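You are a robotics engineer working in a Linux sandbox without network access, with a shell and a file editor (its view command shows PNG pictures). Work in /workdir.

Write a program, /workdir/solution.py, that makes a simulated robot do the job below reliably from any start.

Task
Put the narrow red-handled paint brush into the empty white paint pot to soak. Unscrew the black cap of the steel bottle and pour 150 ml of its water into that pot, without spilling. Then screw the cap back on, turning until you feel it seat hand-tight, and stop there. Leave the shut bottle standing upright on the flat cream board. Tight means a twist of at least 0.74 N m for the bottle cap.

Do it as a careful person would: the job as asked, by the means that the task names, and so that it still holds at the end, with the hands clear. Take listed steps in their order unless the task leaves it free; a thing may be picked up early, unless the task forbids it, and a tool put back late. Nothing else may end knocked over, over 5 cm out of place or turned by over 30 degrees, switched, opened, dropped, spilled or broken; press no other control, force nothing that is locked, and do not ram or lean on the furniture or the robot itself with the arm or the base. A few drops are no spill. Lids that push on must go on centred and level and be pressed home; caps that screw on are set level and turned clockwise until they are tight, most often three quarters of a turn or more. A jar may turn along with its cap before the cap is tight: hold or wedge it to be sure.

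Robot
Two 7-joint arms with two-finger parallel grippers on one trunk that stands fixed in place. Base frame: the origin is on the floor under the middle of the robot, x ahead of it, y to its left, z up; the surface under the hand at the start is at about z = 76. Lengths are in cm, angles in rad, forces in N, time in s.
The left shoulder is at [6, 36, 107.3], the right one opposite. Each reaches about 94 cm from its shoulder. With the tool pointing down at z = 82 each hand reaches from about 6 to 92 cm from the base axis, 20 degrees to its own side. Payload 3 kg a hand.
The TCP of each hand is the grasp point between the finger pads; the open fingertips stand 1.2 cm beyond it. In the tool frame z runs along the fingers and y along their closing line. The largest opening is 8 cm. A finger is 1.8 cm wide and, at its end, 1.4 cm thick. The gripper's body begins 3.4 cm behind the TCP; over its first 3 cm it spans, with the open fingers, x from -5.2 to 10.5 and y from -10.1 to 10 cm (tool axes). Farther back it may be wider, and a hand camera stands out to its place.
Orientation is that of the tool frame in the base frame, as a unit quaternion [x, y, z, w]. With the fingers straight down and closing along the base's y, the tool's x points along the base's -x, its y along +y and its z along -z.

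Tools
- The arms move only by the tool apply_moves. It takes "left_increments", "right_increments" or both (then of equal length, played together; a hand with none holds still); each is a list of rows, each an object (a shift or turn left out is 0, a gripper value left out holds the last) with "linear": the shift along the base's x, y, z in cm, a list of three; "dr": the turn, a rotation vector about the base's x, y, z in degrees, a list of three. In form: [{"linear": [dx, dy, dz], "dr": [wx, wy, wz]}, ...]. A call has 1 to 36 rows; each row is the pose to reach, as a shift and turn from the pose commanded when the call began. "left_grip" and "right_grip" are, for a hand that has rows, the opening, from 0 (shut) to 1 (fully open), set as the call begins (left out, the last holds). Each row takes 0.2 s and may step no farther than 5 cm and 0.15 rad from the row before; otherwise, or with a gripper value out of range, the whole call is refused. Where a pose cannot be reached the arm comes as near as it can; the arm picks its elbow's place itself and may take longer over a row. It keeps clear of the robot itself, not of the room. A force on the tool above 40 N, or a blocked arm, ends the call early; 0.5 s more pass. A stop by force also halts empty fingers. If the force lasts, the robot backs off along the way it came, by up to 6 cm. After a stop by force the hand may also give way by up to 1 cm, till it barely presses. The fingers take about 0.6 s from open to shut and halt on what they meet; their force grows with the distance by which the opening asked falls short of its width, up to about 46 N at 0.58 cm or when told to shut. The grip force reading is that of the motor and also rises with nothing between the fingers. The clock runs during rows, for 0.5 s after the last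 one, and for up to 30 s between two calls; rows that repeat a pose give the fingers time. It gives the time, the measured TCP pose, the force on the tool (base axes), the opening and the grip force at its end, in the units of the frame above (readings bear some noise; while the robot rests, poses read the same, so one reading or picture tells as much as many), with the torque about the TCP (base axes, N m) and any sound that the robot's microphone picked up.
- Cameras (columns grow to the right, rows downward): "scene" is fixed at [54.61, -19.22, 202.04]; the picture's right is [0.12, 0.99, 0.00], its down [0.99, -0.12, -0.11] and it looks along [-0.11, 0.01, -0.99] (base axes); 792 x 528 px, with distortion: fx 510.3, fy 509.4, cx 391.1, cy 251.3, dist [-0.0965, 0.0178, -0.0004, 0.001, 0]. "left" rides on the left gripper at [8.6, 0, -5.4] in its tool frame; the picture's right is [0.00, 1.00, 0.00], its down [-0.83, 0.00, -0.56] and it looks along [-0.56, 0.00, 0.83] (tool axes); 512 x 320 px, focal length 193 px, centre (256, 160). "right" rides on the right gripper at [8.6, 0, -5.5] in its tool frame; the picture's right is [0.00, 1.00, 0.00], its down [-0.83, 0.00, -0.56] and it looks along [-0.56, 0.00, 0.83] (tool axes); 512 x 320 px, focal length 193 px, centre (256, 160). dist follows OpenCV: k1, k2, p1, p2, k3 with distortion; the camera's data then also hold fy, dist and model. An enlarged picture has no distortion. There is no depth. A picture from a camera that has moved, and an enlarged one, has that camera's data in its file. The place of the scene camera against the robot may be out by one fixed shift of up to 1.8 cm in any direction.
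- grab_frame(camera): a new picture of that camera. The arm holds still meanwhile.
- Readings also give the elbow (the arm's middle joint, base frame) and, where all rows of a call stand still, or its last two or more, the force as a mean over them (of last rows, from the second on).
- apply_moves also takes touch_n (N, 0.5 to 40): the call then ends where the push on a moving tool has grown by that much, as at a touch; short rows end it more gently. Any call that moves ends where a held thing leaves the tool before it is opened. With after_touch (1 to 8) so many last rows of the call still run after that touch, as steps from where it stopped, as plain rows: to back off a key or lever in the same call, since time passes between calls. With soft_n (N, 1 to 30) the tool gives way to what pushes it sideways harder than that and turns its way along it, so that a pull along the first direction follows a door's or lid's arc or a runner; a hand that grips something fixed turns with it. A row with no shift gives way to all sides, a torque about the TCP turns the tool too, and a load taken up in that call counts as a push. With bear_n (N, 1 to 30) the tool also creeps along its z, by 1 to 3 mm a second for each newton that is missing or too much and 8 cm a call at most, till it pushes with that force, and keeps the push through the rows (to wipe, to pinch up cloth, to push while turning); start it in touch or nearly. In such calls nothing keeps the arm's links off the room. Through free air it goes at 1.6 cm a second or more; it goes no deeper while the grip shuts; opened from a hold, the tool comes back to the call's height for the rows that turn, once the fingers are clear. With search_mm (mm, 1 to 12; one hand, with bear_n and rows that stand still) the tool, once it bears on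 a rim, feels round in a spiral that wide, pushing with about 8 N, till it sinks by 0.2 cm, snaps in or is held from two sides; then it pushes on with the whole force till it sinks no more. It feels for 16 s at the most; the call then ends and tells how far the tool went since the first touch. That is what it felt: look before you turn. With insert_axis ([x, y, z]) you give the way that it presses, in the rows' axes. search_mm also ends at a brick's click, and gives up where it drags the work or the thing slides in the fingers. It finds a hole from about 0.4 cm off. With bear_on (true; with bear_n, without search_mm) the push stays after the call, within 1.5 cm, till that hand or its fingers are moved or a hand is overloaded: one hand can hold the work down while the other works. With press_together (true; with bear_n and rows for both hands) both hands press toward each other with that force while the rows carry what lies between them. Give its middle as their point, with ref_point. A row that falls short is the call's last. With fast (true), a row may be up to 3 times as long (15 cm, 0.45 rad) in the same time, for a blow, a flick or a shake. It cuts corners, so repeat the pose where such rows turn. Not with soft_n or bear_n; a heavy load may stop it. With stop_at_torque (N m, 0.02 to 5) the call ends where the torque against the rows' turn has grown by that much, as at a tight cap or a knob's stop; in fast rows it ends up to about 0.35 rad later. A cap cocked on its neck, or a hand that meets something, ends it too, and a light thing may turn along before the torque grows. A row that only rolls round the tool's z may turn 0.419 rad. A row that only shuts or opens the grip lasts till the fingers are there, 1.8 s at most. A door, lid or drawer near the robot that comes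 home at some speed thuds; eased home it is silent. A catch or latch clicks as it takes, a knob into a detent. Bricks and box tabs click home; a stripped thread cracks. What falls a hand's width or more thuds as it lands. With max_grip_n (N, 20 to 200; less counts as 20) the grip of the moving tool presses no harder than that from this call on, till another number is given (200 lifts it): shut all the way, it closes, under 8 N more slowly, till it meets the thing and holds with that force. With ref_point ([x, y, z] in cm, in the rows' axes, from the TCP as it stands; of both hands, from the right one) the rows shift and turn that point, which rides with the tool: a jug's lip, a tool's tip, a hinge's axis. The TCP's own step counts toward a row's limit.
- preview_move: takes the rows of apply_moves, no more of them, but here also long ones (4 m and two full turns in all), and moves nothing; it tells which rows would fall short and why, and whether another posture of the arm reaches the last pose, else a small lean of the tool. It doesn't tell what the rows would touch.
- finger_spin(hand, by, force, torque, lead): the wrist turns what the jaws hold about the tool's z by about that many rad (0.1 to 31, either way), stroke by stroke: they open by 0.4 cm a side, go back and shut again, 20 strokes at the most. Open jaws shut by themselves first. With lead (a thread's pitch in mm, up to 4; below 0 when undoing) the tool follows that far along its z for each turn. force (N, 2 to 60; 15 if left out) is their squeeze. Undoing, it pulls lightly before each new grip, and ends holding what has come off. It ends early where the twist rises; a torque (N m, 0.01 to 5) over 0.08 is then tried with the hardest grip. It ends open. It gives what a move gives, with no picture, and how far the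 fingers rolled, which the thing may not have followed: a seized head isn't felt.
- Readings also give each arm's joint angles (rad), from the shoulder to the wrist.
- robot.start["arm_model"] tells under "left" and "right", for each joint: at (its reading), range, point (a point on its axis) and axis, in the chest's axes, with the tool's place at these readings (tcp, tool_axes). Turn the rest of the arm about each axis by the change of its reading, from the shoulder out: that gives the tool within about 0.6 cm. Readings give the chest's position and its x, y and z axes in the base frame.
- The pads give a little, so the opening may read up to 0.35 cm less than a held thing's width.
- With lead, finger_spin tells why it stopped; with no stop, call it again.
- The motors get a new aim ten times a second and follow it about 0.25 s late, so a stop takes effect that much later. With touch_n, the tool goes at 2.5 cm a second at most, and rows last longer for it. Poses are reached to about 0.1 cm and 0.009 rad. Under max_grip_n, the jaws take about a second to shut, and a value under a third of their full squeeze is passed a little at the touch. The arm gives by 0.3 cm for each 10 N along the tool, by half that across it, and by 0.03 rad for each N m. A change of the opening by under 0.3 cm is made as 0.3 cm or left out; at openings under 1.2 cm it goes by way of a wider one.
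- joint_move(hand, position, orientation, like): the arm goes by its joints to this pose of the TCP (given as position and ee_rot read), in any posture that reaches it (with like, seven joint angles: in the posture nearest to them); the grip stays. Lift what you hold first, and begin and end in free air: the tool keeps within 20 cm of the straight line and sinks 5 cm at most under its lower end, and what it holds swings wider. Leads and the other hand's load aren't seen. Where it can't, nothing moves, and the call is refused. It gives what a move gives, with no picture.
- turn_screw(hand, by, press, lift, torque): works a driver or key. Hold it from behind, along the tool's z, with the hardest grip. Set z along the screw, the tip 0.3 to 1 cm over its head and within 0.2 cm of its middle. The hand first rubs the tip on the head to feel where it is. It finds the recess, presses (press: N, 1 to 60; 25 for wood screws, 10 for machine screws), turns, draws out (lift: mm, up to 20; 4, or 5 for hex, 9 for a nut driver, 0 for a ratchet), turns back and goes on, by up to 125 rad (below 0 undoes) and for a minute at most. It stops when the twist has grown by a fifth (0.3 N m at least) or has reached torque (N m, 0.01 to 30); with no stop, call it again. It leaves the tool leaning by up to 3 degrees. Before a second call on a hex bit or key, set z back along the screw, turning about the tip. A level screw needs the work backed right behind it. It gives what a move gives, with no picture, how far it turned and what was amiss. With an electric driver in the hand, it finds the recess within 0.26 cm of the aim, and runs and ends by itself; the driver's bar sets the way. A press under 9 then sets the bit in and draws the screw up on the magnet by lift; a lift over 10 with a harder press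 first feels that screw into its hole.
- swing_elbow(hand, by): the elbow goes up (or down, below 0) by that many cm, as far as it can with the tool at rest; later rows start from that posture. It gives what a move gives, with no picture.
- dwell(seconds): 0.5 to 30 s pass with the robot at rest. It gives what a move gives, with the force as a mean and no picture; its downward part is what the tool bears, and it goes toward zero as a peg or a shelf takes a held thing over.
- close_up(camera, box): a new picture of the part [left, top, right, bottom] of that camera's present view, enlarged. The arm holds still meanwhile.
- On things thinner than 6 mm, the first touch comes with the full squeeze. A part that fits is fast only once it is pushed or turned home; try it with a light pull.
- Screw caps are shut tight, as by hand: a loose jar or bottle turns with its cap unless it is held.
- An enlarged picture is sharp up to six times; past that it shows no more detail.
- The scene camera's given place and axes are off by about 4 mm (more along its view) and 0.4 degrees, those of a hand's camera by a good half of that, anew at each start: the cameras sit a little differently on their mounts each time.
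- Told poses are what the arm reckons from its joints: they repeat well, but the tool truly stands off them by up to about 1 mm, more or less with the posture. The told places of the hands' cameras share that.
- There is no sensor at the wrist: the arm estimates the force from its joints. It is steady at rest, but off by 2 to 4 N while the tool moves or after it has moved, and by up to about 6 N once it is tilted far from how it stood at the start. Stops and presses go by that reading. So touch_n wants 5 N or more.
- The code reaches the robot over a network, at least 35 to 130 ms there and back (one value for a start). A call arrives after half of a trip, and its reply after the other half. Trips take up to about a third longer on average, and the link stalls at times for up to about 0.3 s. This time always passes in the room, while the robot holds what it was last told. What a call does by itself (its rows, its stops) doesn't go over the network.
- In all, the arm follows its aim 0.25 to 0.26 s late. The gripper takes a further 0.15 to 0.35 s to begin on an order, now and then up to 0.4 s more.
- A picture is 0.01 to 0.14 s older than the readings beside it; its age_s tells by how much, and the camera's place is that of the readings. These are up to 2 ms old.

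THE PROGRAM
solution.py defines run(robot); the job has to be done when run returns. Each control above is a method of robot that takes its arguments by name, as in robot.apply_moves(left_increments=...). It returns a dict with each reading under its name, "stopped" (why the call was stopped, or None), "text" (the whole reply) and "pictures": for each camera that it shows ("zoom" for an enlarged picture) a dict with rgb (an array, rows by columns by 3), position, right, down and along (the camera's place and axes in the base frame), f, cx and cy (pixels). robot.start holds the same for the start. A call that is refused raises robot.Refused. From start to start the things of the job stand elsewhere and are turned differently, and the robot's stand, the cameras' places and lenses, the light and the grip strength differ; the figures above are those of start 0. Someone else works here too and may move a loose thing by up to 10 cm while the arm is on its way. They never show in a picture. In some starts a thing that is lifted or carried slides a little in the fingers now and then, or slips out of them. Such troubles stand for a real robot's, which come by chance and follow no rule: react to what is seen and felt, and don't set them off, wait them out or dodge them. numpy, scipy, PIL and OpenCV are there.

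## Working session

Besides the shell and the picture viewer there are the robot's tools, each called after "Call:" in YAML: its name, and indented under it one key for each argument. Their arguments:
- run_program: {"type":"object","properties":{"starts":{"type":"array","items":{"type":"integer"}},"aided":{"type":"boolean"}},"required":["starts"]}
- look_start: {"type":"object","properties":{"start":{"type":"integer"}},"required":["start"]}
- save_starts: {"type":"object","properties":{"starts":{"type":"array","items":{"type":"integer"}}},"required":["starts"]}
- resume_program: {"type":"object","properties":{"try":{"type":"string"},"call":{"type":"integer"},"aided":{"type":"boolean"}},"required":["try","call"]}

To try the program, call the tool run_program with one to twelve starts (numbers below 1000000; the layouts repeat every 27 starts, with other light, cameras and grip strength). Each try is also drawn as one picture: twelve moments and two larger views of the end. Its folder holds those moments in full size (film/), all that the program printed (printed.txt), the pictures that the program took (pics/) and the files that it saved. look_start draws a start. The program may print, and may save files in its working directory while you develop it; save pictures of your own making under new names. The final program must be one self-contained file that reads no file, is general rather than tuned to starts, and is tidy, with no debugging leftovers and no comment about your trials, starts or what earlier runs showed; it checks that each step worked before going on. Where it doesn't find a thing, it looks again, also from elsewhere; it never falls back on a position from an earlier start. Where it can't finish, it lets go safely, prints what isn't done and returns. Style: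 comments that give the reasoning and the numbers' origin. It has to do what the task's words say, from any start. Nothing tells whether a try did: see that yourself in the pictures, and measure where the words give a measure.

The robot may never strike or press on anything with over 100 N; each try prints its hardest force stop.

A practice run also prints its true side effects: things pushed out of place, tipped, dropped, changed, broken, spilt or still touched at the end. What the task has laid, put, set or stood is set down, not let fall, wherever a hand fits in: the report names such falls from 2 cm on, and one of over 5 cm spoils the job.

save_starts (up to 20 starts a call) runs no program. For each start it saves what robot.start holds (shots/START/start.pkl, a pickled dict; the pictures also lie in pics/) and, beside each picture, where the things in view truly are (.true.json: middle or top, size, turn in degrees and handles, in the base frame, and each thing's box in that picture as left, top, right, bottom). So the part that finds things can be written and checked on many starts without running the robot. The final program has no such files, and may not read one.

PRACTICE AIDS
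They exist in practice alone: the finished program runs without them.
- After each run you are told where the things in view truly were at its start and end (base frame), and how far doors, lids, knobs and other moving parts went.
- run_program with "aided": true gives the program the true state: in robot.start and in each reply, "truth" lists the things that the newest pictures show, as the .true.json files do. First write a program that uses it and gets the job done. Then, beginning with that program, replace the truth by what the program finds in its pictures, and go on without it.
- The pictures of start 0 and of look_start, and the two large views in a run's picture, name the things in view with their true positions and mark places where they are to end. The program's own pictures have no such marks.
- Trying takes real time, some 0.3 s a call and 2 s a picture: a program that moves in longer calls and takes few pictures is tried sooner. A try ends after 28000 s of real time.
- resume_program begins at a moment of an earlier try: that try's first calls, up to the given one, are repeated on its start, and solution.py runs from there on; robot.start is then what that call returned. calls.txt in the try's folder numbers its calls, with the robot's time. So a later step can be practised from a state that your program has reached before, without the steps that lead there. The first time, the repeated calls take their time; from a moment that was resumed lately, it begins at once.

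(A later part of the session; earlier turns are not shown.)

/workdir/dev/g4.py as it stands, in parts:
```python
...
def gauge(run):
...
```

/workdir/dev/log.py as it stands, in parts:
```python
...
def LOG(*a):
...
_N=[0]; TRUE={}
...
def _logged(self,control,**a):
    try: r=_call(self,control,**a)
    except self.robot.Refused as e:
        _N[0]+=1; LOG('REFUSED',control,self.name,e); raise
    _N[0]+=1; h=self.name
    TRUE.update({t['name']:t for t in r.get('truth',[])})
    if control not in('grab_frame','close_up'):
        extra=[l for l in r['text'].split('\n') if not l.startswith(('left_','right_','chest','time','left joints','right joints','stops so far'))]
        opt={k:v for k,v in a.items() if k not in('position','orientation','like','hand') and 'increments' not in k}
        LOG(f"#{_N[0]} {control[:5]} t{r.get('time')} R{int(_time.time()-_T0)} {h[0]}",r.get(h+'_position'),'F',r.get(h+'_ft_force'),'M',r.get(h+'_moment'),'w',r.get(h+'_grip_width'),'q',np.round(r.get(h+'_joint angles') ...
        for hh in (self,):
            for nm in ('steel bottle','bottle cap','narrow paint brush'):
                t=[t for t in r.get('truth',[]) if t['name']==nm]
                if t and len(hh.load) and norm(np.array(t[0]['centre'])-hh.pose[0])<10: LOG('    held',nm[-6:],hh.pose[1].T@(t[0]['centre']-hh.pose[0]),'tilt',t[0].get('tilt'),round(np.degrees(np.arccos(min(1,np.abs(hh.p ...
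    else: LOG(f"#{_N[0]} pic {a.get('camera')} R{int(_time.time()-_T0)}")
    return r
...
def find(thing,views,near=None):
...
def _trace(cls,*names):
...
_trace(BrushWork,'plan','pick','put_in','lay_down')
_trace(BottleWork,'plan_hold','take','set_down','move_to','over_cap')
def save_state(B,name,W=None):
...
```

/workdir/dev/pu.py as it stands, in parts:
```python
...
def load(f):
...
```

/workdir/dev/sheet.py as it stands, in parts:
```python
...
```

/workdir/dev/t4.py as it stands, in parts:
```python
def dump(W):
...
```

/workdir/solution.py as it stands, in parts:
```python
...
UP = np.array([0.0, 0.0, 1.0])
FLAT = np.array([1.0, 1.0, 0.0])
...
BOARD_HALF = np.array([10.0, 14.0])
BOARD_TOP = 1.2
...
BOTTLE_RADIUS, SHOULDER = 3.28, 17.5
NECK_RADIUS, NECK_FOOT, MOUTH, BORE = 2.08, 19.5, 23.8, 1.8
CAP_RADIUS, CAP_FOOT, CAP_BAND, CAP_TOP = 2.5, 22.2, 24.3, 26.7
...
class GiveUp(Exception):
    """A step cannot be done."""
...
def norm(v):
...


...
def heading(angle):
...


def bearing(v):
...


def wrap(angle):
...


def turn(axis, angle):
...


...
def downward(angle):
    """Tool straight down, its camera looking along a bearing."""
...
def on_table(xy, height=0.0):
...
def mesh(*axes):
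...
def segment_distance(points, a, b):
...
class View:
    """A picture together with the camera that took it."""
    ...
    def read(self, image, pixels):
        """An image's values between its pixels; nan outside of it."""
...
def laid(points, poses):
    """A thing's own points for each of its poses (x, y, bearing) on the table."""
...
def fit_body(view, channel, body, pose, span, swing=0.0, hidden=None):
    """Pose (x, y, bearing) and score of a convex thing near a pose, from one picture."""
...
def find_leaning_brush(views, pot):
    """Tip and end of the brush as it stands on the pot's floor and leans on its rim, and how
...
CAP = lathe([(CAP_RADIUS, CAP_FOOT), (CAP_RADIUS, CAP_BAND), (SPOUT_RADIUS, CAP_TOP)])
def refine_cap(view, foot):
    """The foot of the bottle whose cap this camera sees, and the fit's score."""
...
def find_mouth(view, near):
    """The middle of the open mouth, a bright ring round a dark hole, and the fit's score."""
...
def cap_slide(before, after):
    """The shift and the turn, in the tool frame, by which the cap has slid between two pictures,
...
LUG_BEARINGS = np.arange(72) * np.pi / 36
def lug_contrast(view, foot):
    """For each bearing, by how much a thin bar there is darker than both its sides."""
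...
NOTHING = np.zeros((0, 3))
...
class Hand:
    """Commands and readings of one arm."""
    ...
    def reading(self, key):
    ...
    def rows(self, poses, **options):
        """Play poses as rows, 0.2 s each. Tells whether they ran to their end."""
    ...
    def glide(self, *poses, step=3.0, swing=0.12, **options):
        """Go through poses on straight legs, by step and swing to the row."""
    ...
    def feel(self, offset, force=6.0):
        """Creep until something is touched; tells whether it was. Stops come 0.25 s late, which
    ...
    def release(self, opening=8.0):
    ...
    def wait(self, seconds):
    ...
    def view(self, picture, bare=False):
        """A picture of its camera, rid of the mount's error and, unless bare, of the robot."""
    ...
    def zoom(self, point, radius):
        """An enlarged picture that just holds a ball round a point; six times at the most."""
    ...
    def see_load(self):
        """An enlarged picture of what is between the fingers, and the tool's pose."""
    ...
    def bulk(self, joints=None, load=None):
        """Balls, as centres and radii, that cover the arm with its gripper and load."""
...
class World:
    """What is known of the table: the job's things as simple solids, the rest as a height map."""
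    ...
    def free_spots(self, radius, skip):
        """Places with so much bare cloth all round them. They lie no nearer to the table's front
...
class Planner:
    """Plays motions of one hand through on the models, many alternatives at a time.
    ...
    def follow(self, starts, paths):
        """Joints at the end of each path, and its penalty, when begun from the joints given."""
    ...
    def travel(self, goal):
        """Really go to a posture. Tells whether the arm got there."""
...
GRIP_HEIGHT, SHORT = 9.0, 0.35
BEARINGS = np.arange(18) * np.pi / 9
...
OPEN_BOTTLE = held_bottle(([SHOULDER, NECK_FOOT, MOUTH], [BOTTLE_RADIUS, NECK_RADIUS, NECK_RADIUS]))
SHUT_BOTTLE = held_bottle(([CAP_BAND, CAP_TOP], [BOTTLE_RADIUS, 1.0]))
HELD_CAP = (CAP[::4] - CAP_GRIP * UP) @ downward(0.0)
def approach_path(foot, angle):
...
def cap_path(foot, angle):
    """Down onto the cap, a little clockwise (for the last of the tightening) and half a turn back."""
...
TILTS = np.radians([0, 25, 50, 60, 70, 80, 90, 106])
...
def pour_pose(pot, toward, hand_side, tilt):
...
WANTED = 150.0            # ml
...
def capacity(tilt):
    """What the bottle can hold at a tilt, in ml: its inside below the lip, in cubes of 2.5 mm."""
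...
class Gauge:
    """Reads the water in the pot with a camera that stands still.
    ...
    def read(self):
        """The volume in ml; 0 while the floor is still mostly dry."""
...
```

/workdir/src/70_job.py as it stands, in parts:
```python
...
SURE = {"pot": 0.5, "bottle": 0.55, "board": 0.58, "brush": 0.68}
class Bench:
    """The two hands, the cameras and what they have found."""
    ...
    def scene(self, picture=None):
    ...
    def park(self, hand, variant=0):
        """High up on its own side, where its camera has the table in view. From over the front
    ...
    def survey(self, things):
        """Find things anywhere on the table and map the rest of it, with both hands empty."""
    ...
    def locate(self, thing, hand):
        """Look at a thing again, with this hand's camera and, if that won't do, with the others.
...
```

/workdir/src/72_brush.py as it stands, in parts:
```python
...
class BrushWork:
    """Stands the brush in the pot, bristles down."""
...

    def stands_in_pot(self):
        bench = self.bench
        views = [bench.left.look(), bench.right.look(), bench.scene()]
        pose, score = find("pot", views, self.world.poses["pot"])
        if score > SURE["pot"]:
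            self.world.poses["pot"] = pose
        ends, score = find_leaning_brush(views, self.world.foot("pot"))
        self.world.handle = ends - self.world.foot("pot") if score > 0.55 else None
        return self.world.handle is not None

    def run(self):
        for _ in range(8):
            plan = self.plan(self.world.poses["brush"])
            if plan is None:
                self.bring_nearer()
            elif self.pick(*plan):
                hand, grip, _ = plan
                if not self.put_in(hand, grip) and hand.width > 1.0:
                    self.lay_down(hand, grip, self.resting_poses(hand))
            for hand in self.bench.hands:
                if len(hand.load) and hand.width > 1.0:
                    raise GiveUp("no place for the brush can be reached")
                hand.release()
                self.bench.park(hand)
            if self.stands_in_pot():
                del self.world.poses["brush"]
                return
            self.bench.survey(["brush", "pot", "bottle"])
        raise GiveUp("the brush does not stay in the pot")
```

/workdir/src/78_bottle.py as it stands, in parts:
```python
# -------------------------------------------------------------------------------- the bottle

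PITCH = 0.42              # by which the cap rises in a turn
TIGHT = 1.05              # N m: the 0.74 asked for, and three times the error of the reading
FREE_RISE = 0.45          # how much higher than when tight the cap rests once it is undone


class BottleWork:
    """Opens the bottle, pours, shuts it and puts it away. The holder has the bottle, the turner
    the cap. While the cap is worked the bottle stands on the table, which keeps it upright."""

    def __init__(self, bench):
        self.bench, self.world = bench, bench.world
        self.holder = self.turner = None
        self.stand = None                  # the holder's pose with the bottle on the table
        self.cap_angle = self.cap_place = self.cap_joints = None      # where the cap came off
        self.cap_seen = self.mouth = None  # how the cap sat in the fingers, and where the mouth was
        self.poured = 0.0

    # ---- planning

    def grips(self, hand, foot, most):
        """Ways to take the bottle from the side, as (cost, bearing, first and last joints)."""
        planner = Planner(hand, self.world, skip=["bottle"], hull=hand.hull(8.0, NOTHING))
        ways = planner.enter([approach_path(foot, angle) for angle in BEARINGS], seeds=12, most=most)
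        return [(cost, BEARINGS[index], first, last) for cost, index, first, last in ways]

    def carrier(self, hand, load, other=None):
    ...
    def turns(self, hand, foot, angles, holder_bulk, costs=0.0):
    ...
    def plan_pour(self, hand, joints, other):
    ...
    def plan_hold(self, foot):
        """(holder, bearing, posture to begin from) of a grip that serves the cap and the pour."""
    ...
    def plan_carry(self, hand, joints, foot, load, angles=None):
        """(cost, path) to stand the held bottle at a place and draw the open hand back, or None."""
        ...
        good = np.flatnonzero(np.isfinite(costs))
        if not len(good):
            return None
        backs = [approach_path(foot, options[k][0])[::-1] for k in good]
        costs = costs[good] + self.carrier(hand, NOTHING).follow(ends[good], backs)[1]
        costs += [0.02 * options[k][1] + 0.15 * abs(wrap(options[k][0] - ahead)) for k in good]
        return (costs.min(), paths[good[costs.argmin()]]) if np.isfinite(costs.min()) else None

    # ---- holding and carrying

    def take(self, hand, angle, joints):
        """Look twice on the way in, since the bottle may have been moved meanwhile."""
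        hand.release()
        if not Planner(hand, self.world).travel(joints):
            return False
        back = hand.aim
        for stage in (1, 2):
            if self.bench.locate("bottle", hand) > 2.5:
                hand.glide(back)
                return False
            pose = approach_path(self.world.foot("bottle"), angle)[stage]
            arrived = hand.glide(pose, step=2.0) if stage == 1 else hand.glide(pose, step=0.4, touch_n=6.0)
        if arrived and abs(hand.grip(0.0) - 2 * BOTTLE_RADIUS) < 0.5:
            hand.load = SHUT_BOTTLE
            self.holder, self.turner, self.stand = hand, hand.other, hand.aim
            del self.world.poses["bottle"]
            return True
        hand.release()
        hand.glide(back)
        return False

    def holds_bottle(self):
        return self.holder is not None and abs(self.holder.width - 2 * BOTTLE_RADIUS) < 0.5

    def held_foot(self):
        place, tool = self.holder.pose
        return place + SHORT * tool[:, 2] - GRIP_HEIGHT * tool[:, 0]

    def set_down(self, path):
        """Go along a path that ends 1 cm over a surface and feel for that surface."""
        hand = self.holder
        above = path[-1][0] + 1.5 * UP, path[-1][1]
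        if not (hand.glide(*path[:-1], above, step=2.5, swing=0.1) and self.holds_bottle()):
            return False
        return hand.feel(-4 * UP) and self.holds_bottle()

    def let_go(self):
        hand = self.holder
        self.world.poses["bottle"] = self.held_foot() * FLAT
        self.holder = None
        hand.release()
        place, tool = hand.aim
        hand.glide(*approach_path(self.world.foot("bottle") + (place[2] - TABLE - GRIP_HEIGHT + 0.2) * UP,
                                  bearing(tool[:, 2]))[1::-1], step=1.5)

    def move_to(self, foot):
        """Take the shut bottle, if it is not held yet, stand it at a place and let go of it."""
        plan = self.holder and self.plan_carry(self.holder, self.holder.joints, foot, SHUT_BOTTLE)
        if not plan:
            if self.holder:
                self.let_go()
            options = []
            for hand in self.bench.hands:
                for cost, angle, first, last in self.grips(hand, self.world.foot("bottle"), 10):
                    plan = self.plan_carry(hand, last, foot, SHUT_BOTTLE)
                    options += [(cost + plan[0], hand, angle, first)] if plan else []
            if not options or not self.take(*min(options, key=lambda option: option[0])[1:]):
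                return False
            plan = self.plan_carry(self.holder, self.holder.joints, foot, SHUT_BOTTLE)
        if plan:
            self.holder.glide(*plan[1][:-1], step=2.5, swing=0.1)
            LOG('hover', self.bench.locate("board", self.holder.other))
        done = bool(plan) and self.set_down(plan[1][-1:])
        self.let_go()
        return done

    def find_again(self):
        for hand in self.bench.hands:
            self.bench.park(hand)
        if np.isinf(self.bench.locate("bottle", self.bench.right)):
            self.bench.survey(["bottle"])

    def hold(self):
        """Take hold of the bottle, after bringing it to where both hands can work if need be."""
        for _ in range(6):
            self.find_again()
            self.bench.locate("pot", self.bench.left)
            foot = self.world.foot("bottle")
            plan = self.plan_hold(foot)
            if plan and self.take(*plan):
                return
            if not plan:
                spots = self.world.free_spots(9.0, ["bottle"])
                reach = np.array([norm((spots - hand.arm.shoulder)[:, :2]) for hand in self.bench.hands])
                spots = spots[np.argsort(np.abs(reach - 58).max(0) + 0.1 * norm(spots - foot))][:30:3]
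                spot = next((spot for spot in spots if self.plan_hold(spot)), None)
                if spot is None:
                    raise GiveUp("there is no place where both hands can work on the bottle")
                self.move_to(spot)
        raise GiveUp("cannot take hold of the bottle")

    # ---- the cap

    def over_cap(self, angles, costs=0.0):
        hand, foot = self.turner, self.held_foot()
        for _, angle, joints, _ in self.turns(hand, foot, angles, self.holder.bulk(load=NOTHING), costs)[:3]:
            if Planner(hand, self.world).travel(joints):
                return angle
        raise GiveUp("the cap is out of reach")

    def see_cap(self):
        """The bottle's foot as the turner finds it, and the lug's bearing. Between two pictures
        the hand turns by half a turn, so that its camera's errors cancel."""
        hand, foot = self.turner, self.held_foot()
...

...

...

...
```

```bash
cd /workdir; for s in 5 0 1 6; do grep -A0 "find board\|find bottle" runs/023_start$s/log.txt | tail -7 | cut -c1-110; echo; done; ls runs/023_start6/pics | tail -8 | tr '\n' ' '; python3 dev/sheet.py 3 530 $(ls runs/023_start6/pics/*.png | tail -6) $(ls runs/023_start5/pics/*.png | tail -3)
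```

```text
  find board 1 [ 43.65 -36.83   1.23] 0.83 err [-0.15 -0.23] 
--
  find bottle 1 [ 45.35 -42.21   0.  ] 0.5 err [ 1.35 -5.01] 
--
  find bottle 2 [ 45.37 -43.34   0.  ] 0.45 err [ 1.37 -6.14] 
--
  find bottle 3 [ 45.24 -43.46   0.  ] 0.44 err [ 1.24 -6.26] 

  find board 1 [ 70.16 -47.32   1.87] 0.85 err [ 0.36 -0.12] 
--
  find board 1 [ 69.74 -47.48   1.86] 0.87 err [-0.06 -0.28] 
--
  find board 1 [ 69.69 -47.49   1.85] 0.78 err [-0.11 -0.29] 
--
  find bottle 1 [ 75.96 -56.77   0.  ] 0.68 err [ 5.56 -9.67] 

  find board 1 [ 60.49 -38.26   0.27] 0.73 err [-0.51  0.24] 
--
  find bottle 1 [ 68.25 -51.98   0.  ] 0.48 err [  6.85 -13.98] 
--
  find bottle 2 [ 65.64 -46.9    0.  ] 0.36 err [ 4.24 -8.9 ] 
--
  find bottle 3 [ 50.34 -29.34   0.  ] 0.44 err [-11.06   8.66] 

  find board 3 [ 60.39 -45.48  -0.15] 0.34 err [-1.71 -8.68] 
--
  find board 1 [ 62.25 -36.91   2.95] 0.84 err [ 0.15 -0.11] 
--
  find board 1 [ 62.08 -37.02   2.94] 0.77 err [-0.02 -0.22] 
--
  find bottle 1 [ 41.14 -30.93   0.  ] 0.57 err [-21.06   6.07] 

160_scene.json 160_scene.png 162_left.json 162_left.png 171_left.json 171_left.png 172_left.json 172_left.png 
```

View /workdir/dev/v.png

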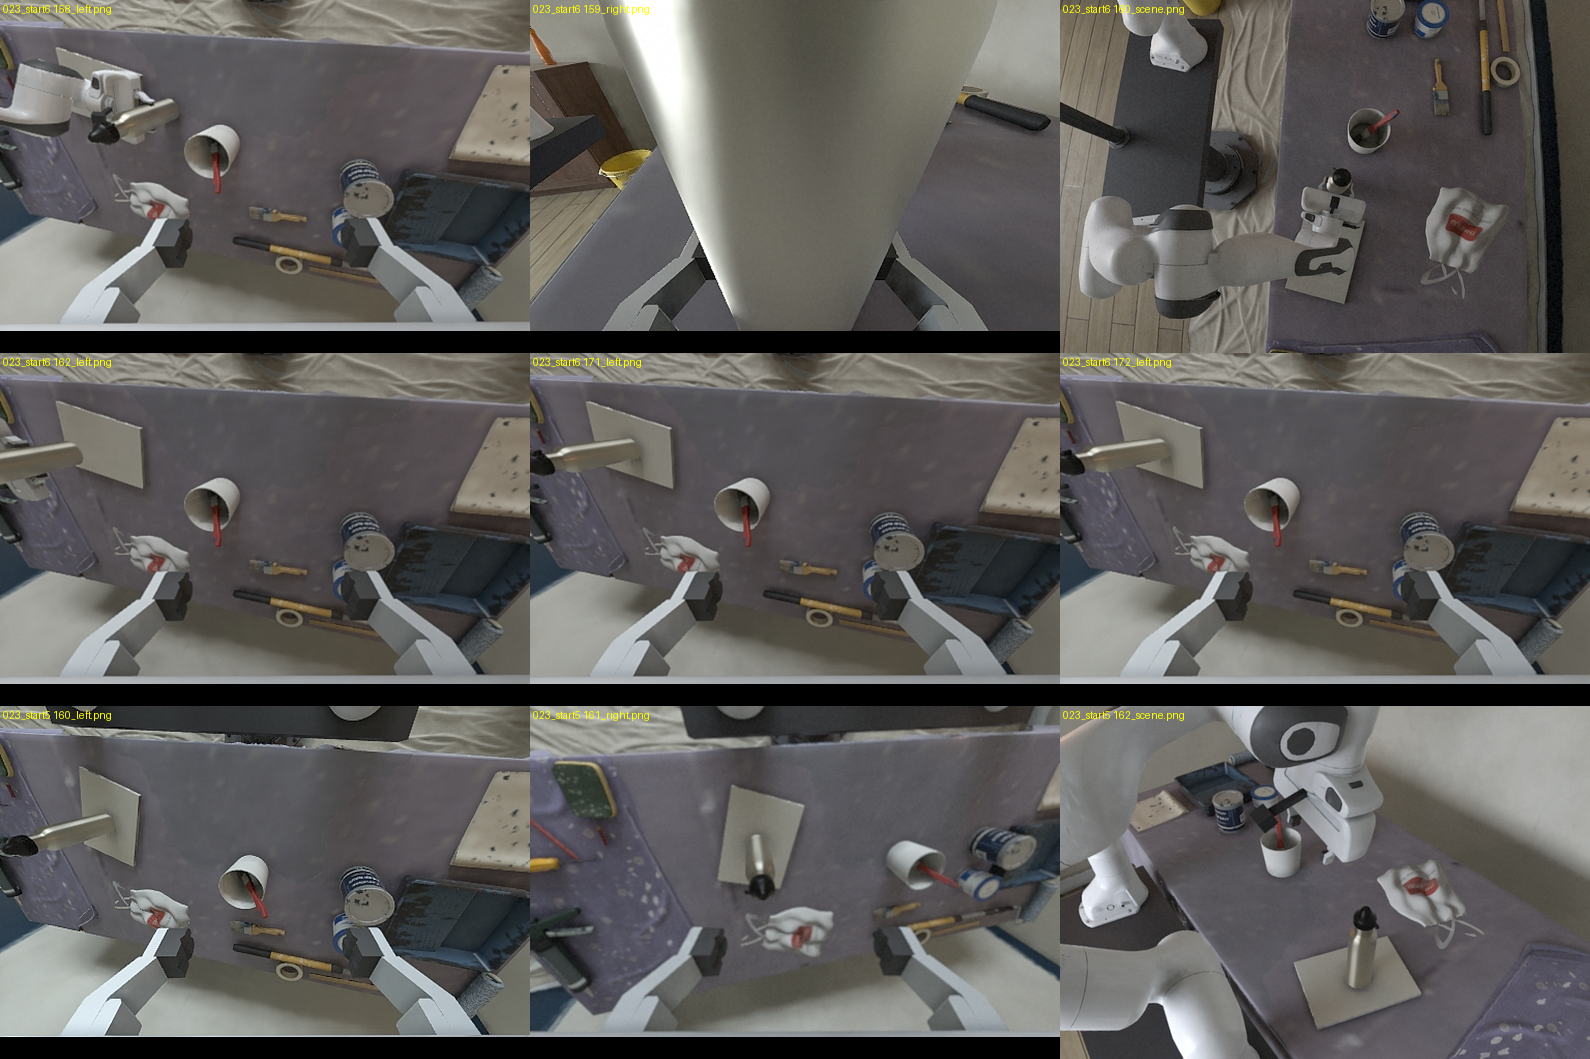

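```bash
cd /workdir; cp -r src dev/src_ctx4a; python3 - <<'E'
s=open('src/78_bottle.py').read()
head=s[s.index("    # ---- planning"):s.index("    # ---- holding and carrying")]
bottle='''# -------------------------------------------------------------------------------- the bottle

class Bottle:
    """Holds and carries the bottle. The holder has it from the side, the turner works its cap.
    While the cap is worked the bottle stands on the table, which keeps it upright."""

    def __init__(self, bench):
        self.bench, self.world = bench, bench.world
        self.holder = self.turner = None
        self.stand = None                  # the holder's pose with the bottle on the table

'''+head+'''    # ---- holding and carrying

    def take(self, hand, angle, joints):
        """Look twice on the way in, since the bottle may have been moved meanwhile."""
        hand.release()
        if not Planner(hand, self.world).travel(joints):
            return False
        back = hand.aim
        for stage in (1, 2):
            if self.bench.locate("bottle", hand) > 2.5:
                hand.glide(back)
                return False
            pose = approach_path(self.world.foot("bottle"), angle)[stage]
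            arrived = hand.glide(pose, step=2.0) if stage == 1 else hand.glide(pose, step=0.4, touch_n=6.0)
        if arrived and abs(hand.grip(0.0) - 2 * BOTTLE_RADIUS) < 0.5:
            hand.load = SHUT_BOTTLE
            self.holder, self.turner, self.stand = hand, hand.other, hand.aim
            del self.world.poses["bottle"]
            return True
        hand.release()
        hand.glide(back)
        return False

    def is_held(self):
        return self.holder is not None and abs(self.holder.width - 2 * BOTTLE_RADIUS) < 0.5

    def held_foot(self):
        place, tool = self.holder.pose
        return place + SHORT * tool[:, 2] - GRIP_HEIGHT * tool[:, 0]

    def carry(self, path):
        return self.holder.glide(*path, step=2.5, swing=0.1) and self.is_held()

    def lower(self, pose):
        """Feel for the surface that is meant to be 1 cm under this pose. The search begins higher,
        as the bottle may have slid down in the fingers."""
        return (self.carry([(pose[0] + 2 * UP, pose[1])]) and self.holder.feel(-4.5 * UP)
                and self.is_held())

    def let_go(self):
        hand, foot = self.holder, self.held_foot()
        self.world.poses["bottle"], self.holder = foot * FLAT, None
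        hand.release()
        hand.glide(*approach_path(foot + 0.2 * UP, bearing(hand.aim[1][:, 2]))[1::-1], step=1.5)

    def take_for(self, feet):
        """Take the bottle in such a way that it can be carried to one of these places."""
        grips = [(hand, grip) for hand in self.bench.hands
                 for grip in self.grips(hand, self.world.foot("bottle"), 10)]
        for foot in feet:
            plans = [self.plan_carry(hand, last, foot, SHUT_BOTTLE) for hand, (*_, last) in grips]
            options = [(cost + plan[0], hand, angle, first)
                       for (hand, (cost, angle, first, _)), plan in zip(grips, plans) if plan]
            if options:
                return self.take(*min(options, key=lambda option: option[0])[1:])
        raise GiveUp("the bottle cannot be carried to its place")

    def way_to(self, feet):
        """The path that brings the held bottle to the first of these places that it can reach."""
        plans = (self.plan_carry(self.holder, self.holder.joints, foot, self.holder.load) for foot in feet)
        return next((plan[1] for plan in plans if plan), None)

    def find_again(self):
        for hand in self.bench.hands:
            self.bench.park(hand)
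        if np.isinf(self.bench.locate("bottle", self.bench.right)):
            self.bench.survey(["bottle"])

    def hold(self):
        """Take hold of the bottle, after bringing it to where both hands can work if need be."""
        for _ in range(6):
            self.find_again()
            self.bench.check_pot(self.bench.left)
            foot = self.world.foot("bottle")
            plan = self.plan_hold(foot)
            if plan and self.take(*plan):
                return
            if not plan:
                spots = self.world.free_spots(9.0, ["bottle"])
                reach = np.array([norm((spots - hand.arm.shoulder)[:, :2]) for hand in self.bench.hands])
                spots = spots[np.argsort(np.abs(reach - 58).max(0) + 0.1 * norm(spots - foot))][:30:3]
                spot = next((spot for spot in spots if self.plan_hold(spot)), None)
                if spot is None:
                    raise GiveUp("there is no place where both hands can work on the bottle")
                if self.take_for([spot]):
                    path = self.way_to([spot])
                    if path and self.carry(path[:-1]):
                        self.lower(path[-1])
                    self.put_back_if_lifted()
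                    self.let_go()
        raise GiveUp("cannot take hold of the bottle")

    def put_back(self):
        """Stand the bottle where it stood, and grip it afresh, as it may have slid in the fingers."""
        hand, (place, tool) = self.holder, self.stand
        foot, angles = on_table(place + SHORT * tool[:, 2]), [bearing(tool[:, 2])]
        plan = self.plan_carry(hand, hand.joints, foot, hand.load, angles)
        if plan is None and self.bench.park(self.turner):
            plan = self.plan_carry(hand, hand.joints, foot, hand.load, angles)
        if not (plan and self.carry(plan[1][:-1]) and self.lower(plan[1][-1])):
            raise GiveUp("the bottle cannot be stood on the table again")
        LOG('down', hand.pose[0] - self.stand[0])
        hand.grip(2 * BOTTLE_RADIUS + 0.8)
        hand.glide(self.stand, step=0.8)
        hand.grip(0.0)

    def put_back_if_lifted(self):
        if self.is_held() and self.lifted:
            self.put_back()

    def board_spots(self):
        """The board's middle, then places that still leave 2.5 cm of board all round the bottle."""
        return laid(mesh([0, -4, 4], [0, -8, 8], [BOARD_TOP]), self.world.poses["board"])

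    def stands_on_board(self):
        """Steel hardly shows against the cream board, so it is the black cap that is looked for."""
        bench, pose = self.bench, self.world.poses["bottle"]
        bench.locate("board", self.turner)
        views = [bench.left.look(), bench.right.look(), bench.scene()]
        scores = [fit_body(view, view.dark, CAP + BOARD_TOP * UP, pose, 1.2 + view.doubt)[1] for view in views]
        off = (on_table(pose) - self.world.foot("board")) @ turn(UP, self.world.poses["board"][2])
        LOG('on board', np.array(scores), off)
        return max(scores) > 0.4 and (np.abs(off[:2]) < BOARD_HALF - BOTTLE_RADIUS).all()

    def put_away(self):
        """The board is looked at again from right over it, where the arm no longer hides it."""
        self.bench.park(self.turner)
        self.bench.locate("board", self.turner)
        for _ in range(6):
            if self.holder is None:
                self.find_again()
                if not self.take_for(self.board_spots()):
                    continue
            path = self.way_to(self.board_spots())
            if path and self.carry(path[:-1]):
                if 2.0 < self.bench.locate("board", self.turner) < np.inf:
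                    continue
                self.lower(path[-1])
            self.put_back_if_lifted()
            self.let_go()
            for hand in self.bench.hands:
                self.bench.park(hand)
            if self.stands_on_board():
                return
        raise GiveUp("the bottle does not get onto the board")


'''
bottle=bottle.replace('''        self.stand = None                  # the holder's pose with the bottle on the table
''','''        self.stand = None                  # the holder's pose with the bottle on the table
        self.lifted = False
''').replace('''    def carry(self, path):
''','''    def carry(self, path):
        self.lifted = True
''').replace('''        return (self.carry([(pose[0] + 2 * UP, pose[1])]) and self.holder.feel(-4.5 * UP)
                and self.is_held())
''','''        if self.carry([(pose[0] + 2 * UP, pose[1])]):
            self.lifted = not self.holder.feel(-4.5 * UP)
        return self.is_held() and not self.lifted
''').replace('''            del self.world.poses["bottle"]
''','''            self.lifted = False
            del self.world.poses["bottle"]
''')
open('src/78_bottle.py','w').write(bottle)

cap='''# ----------------------------------------------------------------------------------- the cap

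PITCH = 0.42              # by which the cap rises in a turn
FREE_RISE = 0.45          # how much higher than when tight the cap rests once it is undone
TIGHT = 1.05              # N m: the 0.74 asked for, and twice the error of the reading


class Cap:
    """Takes the cap off and screws it on, in strokes of half a turn. In between, the turner keeps it."""

    def __init__(self, bottle):
        self.bottle, self.world = bottle, bottle.world
        self.place = self.angle = self.joints = None       # the turner's, where the cap came off
        self.seen = self.mouth = None      # how it then sat in the fingers, and where the mouth was

    @property
    def hand(self):
        return self.bottle.turner

    def go_over(self, angles, costs):
        bottle = self.bottle
        ways = bottle.turns(self.hand, bottle.held_foot(), angles, bottle.holder.bulk(load=NOTHING), costs)
        for _, angle, joints, _ in ways[:3]:
            if Planner(self.hand, self.world).travel(joints):
                return angle
        raise GiveUp("the cap is out of reach")

    def twist(self, place, start, end, rise=0.0, swing=0.14, **options):
        poses = [(place + share * rise * UP, downward(start + share * (end - start))) for share in (0.5, 1)]
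        return self.hand.glide(*poses, swing=swing, **options)

    def regrip(self, place, start, end):
        """The open fingers pass over the lug, not round it: they would clear it by 2 mm only."""
        hand = self.hand
        hand.grip(8.0)
        hand.glide((place + 2.5 * UP, downward(start)), step=1.3)
        self.twist(place + 2.5 * UP, start, end, swing=0.4)
        hand.glide((place, downward(end)), step=1.0)
        hand.grip(0.0)

    def look(self):
        """The bottle's foot as the turner finds it, and the lug's bearing. Between two pictures
        the hand turns by half a turn, so that its camera's errors cancel."""
        hand, foot = self.hand, self.bottle.held_foot()
        angle = self.go_over(BEARINGS, 0.4 * np.abs(wrap(BEARINGS)))
        views = [hand.zoom(foot + CAP_BAND * UP, 5.5)]
        self.twist(hand.aim[0], angle, angle + np.pi, swing=0.4)
        views.append(hand.zoom(foot + CAP_BAND * UP, 5.5))
        feet, scores = zip(*[refine_cap(view, foot) for view in views])
        contrast = sum(np.maximum(lug_contrast(view, seen), 0) for view, seen in zip(views, feet))
        LOG('cap', foot, feet, scores, np.degrees(LUG_BEARINGS[contrast.argmax()]), contrast.max(), TRUE.get('steel bottle'))
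        return np.mean(feet, 0) if min(scores) > 0.4 else foot, LUG_BEARINGS[contrast.argmax()]

    def see_mouth(self):
        near = self.bottle.held_foot() + MOUTH * UP
        place, score = find_mouth(self.hand.zoom(near, 4.0), near)
        LOG('mouth', place, score, near)
        return place if score > 0.5 else near

    def take(self):
        """Grip the cap for a stroke. The fingers close square to the camera's bearing, and must
        miss the lug. Gives the TCP's place and that bearing."""
        hand = self.hand
        hand.release()
        foot, lug = self.look()
        for _ in range(3):
            off = np.tile([0, -0.35, 0.35, -0.7, 0.7], 2)
            angle = self.go_over(lug + off + np.repeat([0, np.pi], 5), np.abs(off))
            above, grip = cap_path(foot, angle)[:2]
            hand.glide(above, (grip[0] + 3 * UP, grip[1]), step=2.0)
            if hand.glide(grip, step=0.4, touch_n=8.0) and abs(hand.grip(0.0) - 2 * CAP_RADIUS) < 0.25:
                return grip[0], angle
            hand.release()
            hand.glide(above)
            lug = angle + np.pi / 2
        raise GiveUp("cannot grip the cap")

    def unscrew(self):
        hand, (start, angle) = self.hand, self.take()
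        for stroke in range(8):
            rise = min(stroke * PITCH / 2, FREE_RISE)
            if stroke:
                self.regrip(start + rise * UP, angle + np.pi, angle)
            self.twist(start + rise * UP, angle, angle + 0.4, swing=0.05)
            self.twist(start + rise * UP, angle + 0.4, angle + np.pi, rise=min(PITCH / 2, FREE_RISE - rise))
            # The thread is a good turn long. A cap still on it holds against a light pull.
            if stroke >= 2:
                self.place, self.angle, self.seen = hand.aim[0], angle, hand.see_load()
                if not hand.feel(1.5 * UP, 8.0):
                    hand.load, self.bottle.holder.load = HELD_CAP, OPEN_BOTTLE
                    hand.shift(6.5 * UP, step=1.0)
                    self.joints, self.mouth = hand.joints, self.see_mouth()
                    return
        raise GiveUp("the cap does not come off")

    def seat(self):
        """Set the cap on the neck and grip it there on its axis. It has about 1 mm of play, so it
        goes back by the differences between like pictures, in which the camera's errors cancel."""
        hand, level = self.hand, downward(self.angle + np.pi)
        if not Planner(hand, self.world).travel(self.joints):
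            raise GiveUp("the cap cannot be brought back to the bottle")
        moved = (self.see_mouth() - self.mouth) * FLAT
        shift, spin, match = cap_slide(self.seen, hand.see_load())
        LOG('slide', shift, np.degrees(Rotation.from_matrix(spin).as_rotvec()), match, moved)
        tool = level @ spin.T
        place = self.place + moved - tool @ shift
        hand.glide((place + 2 * UP, tool), step=1.5)
        hand.feel(-2.4 * UP)
        LOG('cap seat', hand.pose[0] - place)
        if hand.pose[0][2] > place[2] + 0.5:               # on the mouth's rim it is 1.1 cm too high
            hand.rows([hand.aim] * 3, bear_n=6.0, search_mm=5.0)
            LOG('cap search', hand.pose[0] - place)
        if hand.pose[0][2] > place[2] + 0.5:
            hand.shift(7 * UP, step=1.0)
            return False
        hand.load, self.bottle.holder.load = NOTHING, SHUT_BOTTLE
        if norm(shift) > 0.1:
            place = hand.pose[0] + tool @ shift
            hand.grip(7.0)
            hand.glide((place, level), step=0.5)
            hand.grip(0.0)
        return True

    def twists(self):
        """What each hand feels of a clockwise twist on the cap, in N m."""
        return np.array([self.hand.reading("moment")[2], -self.bottle.holder.reading("moment")[2]])

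    def tighten(self):
        """Turn the cap clockwise under a light push until the twist begins to rise, then on in
        small steps of about 0.2 N m each. Gives how far it turned till it was tight, or None."""
        hand, last = self.hand, self.angle
        axis, snug = hand.pose[0] * FLAT, False
        for stroke in range(5):
            if stroke:
                self.regrip(axis + hand.pose[0] * UP, last, last + np.pi)
            left, unloaded = np.pi, self.twists()
            while left > (-0.22 if snug else 0.05):
                place, stopped = axis + hand.aim[0] * UP, False
                if snug:
                    left -= 0.09
                    hand.glide((place, downward(last + left)))
                else:
                    stopped = not self.twist(place, last + left, last, swing=0.1, bear_n=5.0, stop_at_torque=0.55)
                    left = np.pi / 2 + wrap(bearing(-hand.aim[1][:, 0]) - last - np.pi / 2)
                twist = (self.twists() - unloaded).mean()
                LOG('tighten', stroke, round(left, 2), self.twists() - unloaded, hand.pose[0][2], TRUE.get('bottle cap'))
                if twist > TIGHT:
                    return (stroke + 1) * np.pi - left
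                snug = stopped or twist > 0.2
        return None

    def screw_on(self):
        """The cap takes about a turn. One that is tight much sooner sits askew, and is set anew."""
        for attempt in range(3):
            if attempt:
                self.unscrew()
            if not any(self.seat() for _ in range(3)):
                raise GiveUp("the cap does not go onto the neck")
            turned = self.tighten()
            LOG('turned', turned)
            self.hand.release()
            self.hand.shift(9 * UP, step=2.0)
            if turned and turned > 4.0:
                return
        raise GiveUp("the cap does not get tight")


'''
open('src/80_cap.py','w').write(cap)

water='''# ---------------------------------------------------------------------------------- the pour

class Pour:
    """Tips the open bottle over the pot, little by little, while the turner reads the water level."""

    def __init__(self, bottle):
        self.bottle, self.bench, self.world = bottle, bottle.bench, bottle.world
        self.gauge = self.way = None
        self.tilt = self.poured = 0.0

    def bring_to_pot(self):
        """Carry the bottle up to the pot, which is looked at before and after that way."""
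        hand, watcher = self.bottle.holder, self.bottle.turner
        for _ in range(5):
            plan = self.bottle.plan_pour(hand, hand.joints, (NOTHING, []))
            if plan is None:
                raise GiveUp("the pot is out of reach")
            _, toward, side, path, watches = plan
            if not any(Planner(watcher, self.world).travel(joints) for joints in watches):
                raise GiveUp("cannot look into the pot")
            if not self.bench.check_pot(watcher):
                continue
            if not self.bottle.carry(path[:4]):
                raise GiveUp("the bottle does not get to the pot")
            if self.bench.check_pot(watcher):
                self.gauge = Gauge(watcher, self.world)
                self.way = on_table(self.gauge.foot), toward, side
                LOG('gauge', self.gauge.foot, self.gauge.score, self.gauge.in_sight.mean(), toward, side)
                return
        raise GiveUp("the pot does not stay in sight")

    def tip_to(self, goal, swing):
        tilts, self.tilt = np.linspace(self.tilt, goal, int(abs(goal - self.tilt) / 0.1) + 2)[1:], goal
        return self.bottle.holder.glide(*[pour_pose(*self.way, tilt) for tilt in tilts], step=2.5, swing=swing)

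    def let_run(self):
        """Tip on until enough is in the pot or on its way. What a step frees runs out within about
        1.2 s, and tipping back takes 0.5 s to stop the stream. Each step frees a third of what is
        still missing, so that the stream ends thin and the water calm."""
        readings = self.bottle.holder.readings
        volume, rate = self.poured, 0.0
        while volume + 0.5 * rate < WANTED - 2 and self.tilt < TILTS[-1]:
            then, missing = readings["time"], WANTED - volume - 1.2 * rate
            more = np.clip(missing / 3, 3, 25) if missing > 2 else 0.0
            yields = max((capacity(self.tilt) - capacity(self.tilt + 0.04)) / 0.04, 600)      # ml/rad
            if not self.tip_to(min(self.tilt + more / yields, TILTS[-1]), 0.05):
                raise GiveUp("the bottle met something over the pot")
            before, volume = volume, self.gauge.read()
            rate = max(volume - before, 0) / (readings["time"] - then)
            LOG('pour', readings["time"], round(np.degrees(self.tilt), 1), round(volume, 1), round(rate, 1), round(np.degrees(np.arccos(self.bottle.holder.pose[1][2, 0])), 1))

    def dose(self):
        """Running water reads too high at times. So it is read again at rest, and topped up."""
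        self.tip_to(TILTS[2], 0.1)
        for _ in range(5):
            self.let_run()
            reached = self.tilt
            self.tip_to(reached - 0.14, 0.13)
            self.bottle.holder.wait(2.0)
            self.poured = self.gauge.read()
            LOG('calm', self.bottle.holder.readings["time"], self.poured)
            if self.poured > WANTED - 6 or reached >= TILTS[-1]:
                return
            self.tip_to(reached - 0.02, 0.015)

    def run(self):
        self.bring_to_pot()
        try:
            self.dose()
        finally:
            self.tip_to(0.0, 0.1)
        LOG('final', self.gauge.read())


'''
open('src/82_pour.py','w').write(water)

open('src/90_run.py','w').write('''# ----------------------------------------------------------------------------------- the job

def run(robot):
    bench = Bench(robot)
    bottle = Bottle(bench)
    cap, pour = Cap(bottle), Pour(bottle)
    steps = [("the brush is not in the pot", [lambda: bench.survey(list(SURE)), BrushWork(bench).run]),
             ("the water is not poured", [bottle.hold, cap.unscrew, pour.run]),
             ("the cap is not tight", [bottle.put_back, cap.screw_on]),
             ("the bottle is not on the board", [bottle.put_away])]
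    try:
        while steps:
            for action in steps[0][1]:
                action()
            del steps[0]
    except (GiveUp, robot.Refused) as reason:
        print(f"Stopped, since {reason}. Not done: {'; '.join(left for left, _ in steps)}.")
    else:
        print(f"Done, with {pour.poured:.0f} ml in the pot.")
''')

p='src/70_job.py'; s=open(p).read()
s=s.rstrip('\n')+'''

    def see_brush_in_pot(self):
        """Find the pot and, leaning in it, the brush. Tells whether the brush is there."""
        views = [self.left.look(), self.right.look(), self.scene()]
        pose, score = find("pot", views, self.world.poses["pot"])
        if score > SURE["pot"]:
            self.world.poses["pot"] = pose
        ends, score = find_leaning_brush(views, self.world.foot("pot"))
        if score > 0.55:
            self.world.handle = ends - self.world.foot("pot")
        return score > 0.55

    def check_pot(self, hand):
        """Tells whether the pot with the brush is still where it was."""
        if self.locate("pot", hand) < 1.5:
            return True
        self.see_brush_in_pot()
        return False


'''
open(p,'w').write(s)
p='src/72_brush.py'; s=open(p).read()
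s=s[:s.index("    def stands_in_pot")]+s[s.index("    def run(self)"):]
s=s.replace("self.stands_in_pot()","self.bench.see_brush_in_pot()")
open(p,'w').write(s)

p='dev/log.py'; s=open(p).read()
s=s[:s.index("_trace(BottleWork")]+'''_trace(Bottle,'plan_hold','take','take_for','lower','stands_on_board')
_trace(Cap,'go_over')
def _plain(o):
    return {k:(v.name if isinstance(v,Hand) else v) for k,v in vars(o).items() if k not in('bench','world','gauge','bottle')}
def save_state(B,name,W=None,C=None,P=None):
    c=_plain(C) if C else {}
    if c.get('seen'): c['seen']=(vars(c['seen'][0]),*c['seen'][1:])
    pickle.dump(dict(n=_N[0],world=vars(B.world),edge=B.edge,scene=B.scene_cloth,w=_plain(W) if W else {},c=c,p=_plain(P) if P else {},hands=[{k:v for k,v in vars(h).items() if k not in('robot','other','readings','arm')} for h in B.hands]),open(name+'.pkl','wb')); LOG('STATE',name,_N[0])
def load_state(robot,path):
    S=pickle.load(open(path,'rb'))
    st=pickle.load(open(path.rsplit('/',1)[0]+'/start.pkl','rb')); rd=dict(st); rd.update(robot.start)
    class Rb:
        start=st
        def __getattr__(s,k): return getattr(robot,k)
    B=Bench.__new__(Bench); B.left,B.right=B.hands=[Hand(Rb(),k,rd) for k in('left','right')]; B.left.other,B.right.other=B.right,B.left
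    B.world=World.__new__(World); vars(B.world).update(S['world']); B.edge=S['edge']; B.scene_cloth=S['scene']; _N[0]=S['n']
    for h,d in zip(B.hands,S['hands']): vars(h).update(d)
    W=Bottle(B); C=Cap(W); P=Pour(W)
    for k,v in S['w'].items(): setattr(W,k,getattr(B,v) if isinstance(v,str) and v in('left','right') else v)
    vars(C).update(S['c']); vars(P).update(S['p'])
    if C.seen: v=View.__new__(View); vars(v).update(C.seen[0]); C.seen=(v,*C.seen[1:])
    pickle.dump(st,open('start.pkl','wb'))
    return B,W,C,P
_init=Bench.__init__
def _init2(self,robot):
    pickle.dump({k:v for k,v in robot.start.items() if k!='pictures'},open('start.pkl','wb')); _init(self,robot)
Bench.__init__=_init2
'''
s=s.replace("    TRUE.update({t['name']:t for t in r.get('truth',[])})","""    for t in r.get('truth',[]):
        o=TRUE.get(t['name'])
        if o and norm(np.array(o['centre'])-t['centre'])>1.5 and min(norm(x.pose[0]-t['centre']) for x in(self,self.other))>16: LOG('MOVED',t['name'],o['centre'],t['centre'],o.get('yaw'),t.get('yaw'),t.get('tilt'))
    TRUE.update({t['name']:t for t in r.get('truth',[])})""")
open(p,'w').write(s)
open('dev/t4.py','w').write('''def dump(W,Q):
    H,w=W.holder,W.world; pot=w.foot('pot'); P=W.carrier(H,OPEN_BOTTLE); _,toward,side=Q.way
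    opts=[pot+d*heading(a)+z*UP for d in (19,24) for a in BEARINGS for z in (0,6)]
    paths=[[(H.aim[0]+14*UP,H.aim[1]),(pour_pose(o,toward,side,0)[0]*FLAT+(H.aim[0][2]+14)*UP,H.aim[1])]+[pour_pose(o,toward,side,t) for t in TILTS[1:]] for o in opts]
    for p in paths: p.append((p[-1][0]+6*UP,pour_pose(pot,toward,side,np.radians(122))[1]))
    _,c=P.follow(H.joints,paths); c+=[3*(segment_distance(pot,o,o+14*heading(toward))<13) for o in opts]; k=c.argmin(); LOG('dump',c[k],opts[k])
    a=H.aim; H.glide(*paths[k],step=3,swing=0.14); H.wait(3); H.glide(*paths[k][-2::-1],a,step=3,swing=0.14)
def run(robot):
    """MODE: A wet+dump, B dry+dump, D dry, W wet"""
    B=Bench(robot); W=Bottle(B); C=Cap(W); P=Pour(W)
    if MODE in 'BD': P.dose=lambda:P.tip_to(TILTS[3],0.1)
    try:
        B.survey(list(SURE)); BrushWork(B).run(); save_state(B,'brush')
        W.hold(); save_state(B,'hold',W); C.unscrew(); save_state(B,'open',W,C)
        P.run(); save_state(B,'poured',W,C,P)
        if MODE in 'AB': B.park(W.turner); dump(W,P); return
        W.put_back(); save_state(B,'back',W,C); C.screw_on(); save_state(B,'shut',W,C); W.put_away(); print('DONE',round(P.poured))
    except GiveUp as e: print('GIVEUP',e); LOG('GIVEUP',e)
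    except Exception as e:
        import traceback; LOG(traceback.format_exc()); print('EXC',repr(e))
MODE='D'
''')
E
dev/build.sh dev/log.py dev/t4.py; python3 -m pyflakes solution.py 2>&1 | head; cat dev/o1.py
```

```text
2090 solution.py
python3.13: No module named pyflakes
exec(open('/workdir/dev/off.py').read())
for n in map(int,sys.argv[1:]):
    B,T,views=bench(n); w=B.world; pot=w.foot('pot'); side=bearing(pot-B.right.arm.shoulder)
    w.handle=np.array([-4*heading(side)+0.9*UP,10*heading(side)+17*UP]); del w.poses['brush']
    W=BottleWork(B); t=time.time(); p=W.plan_hold(w.foot('bottle'))
    print(n,round(time.time()-t,1),p and (p[0].name,round(np.degrees(p[1]))),flush=True)
```

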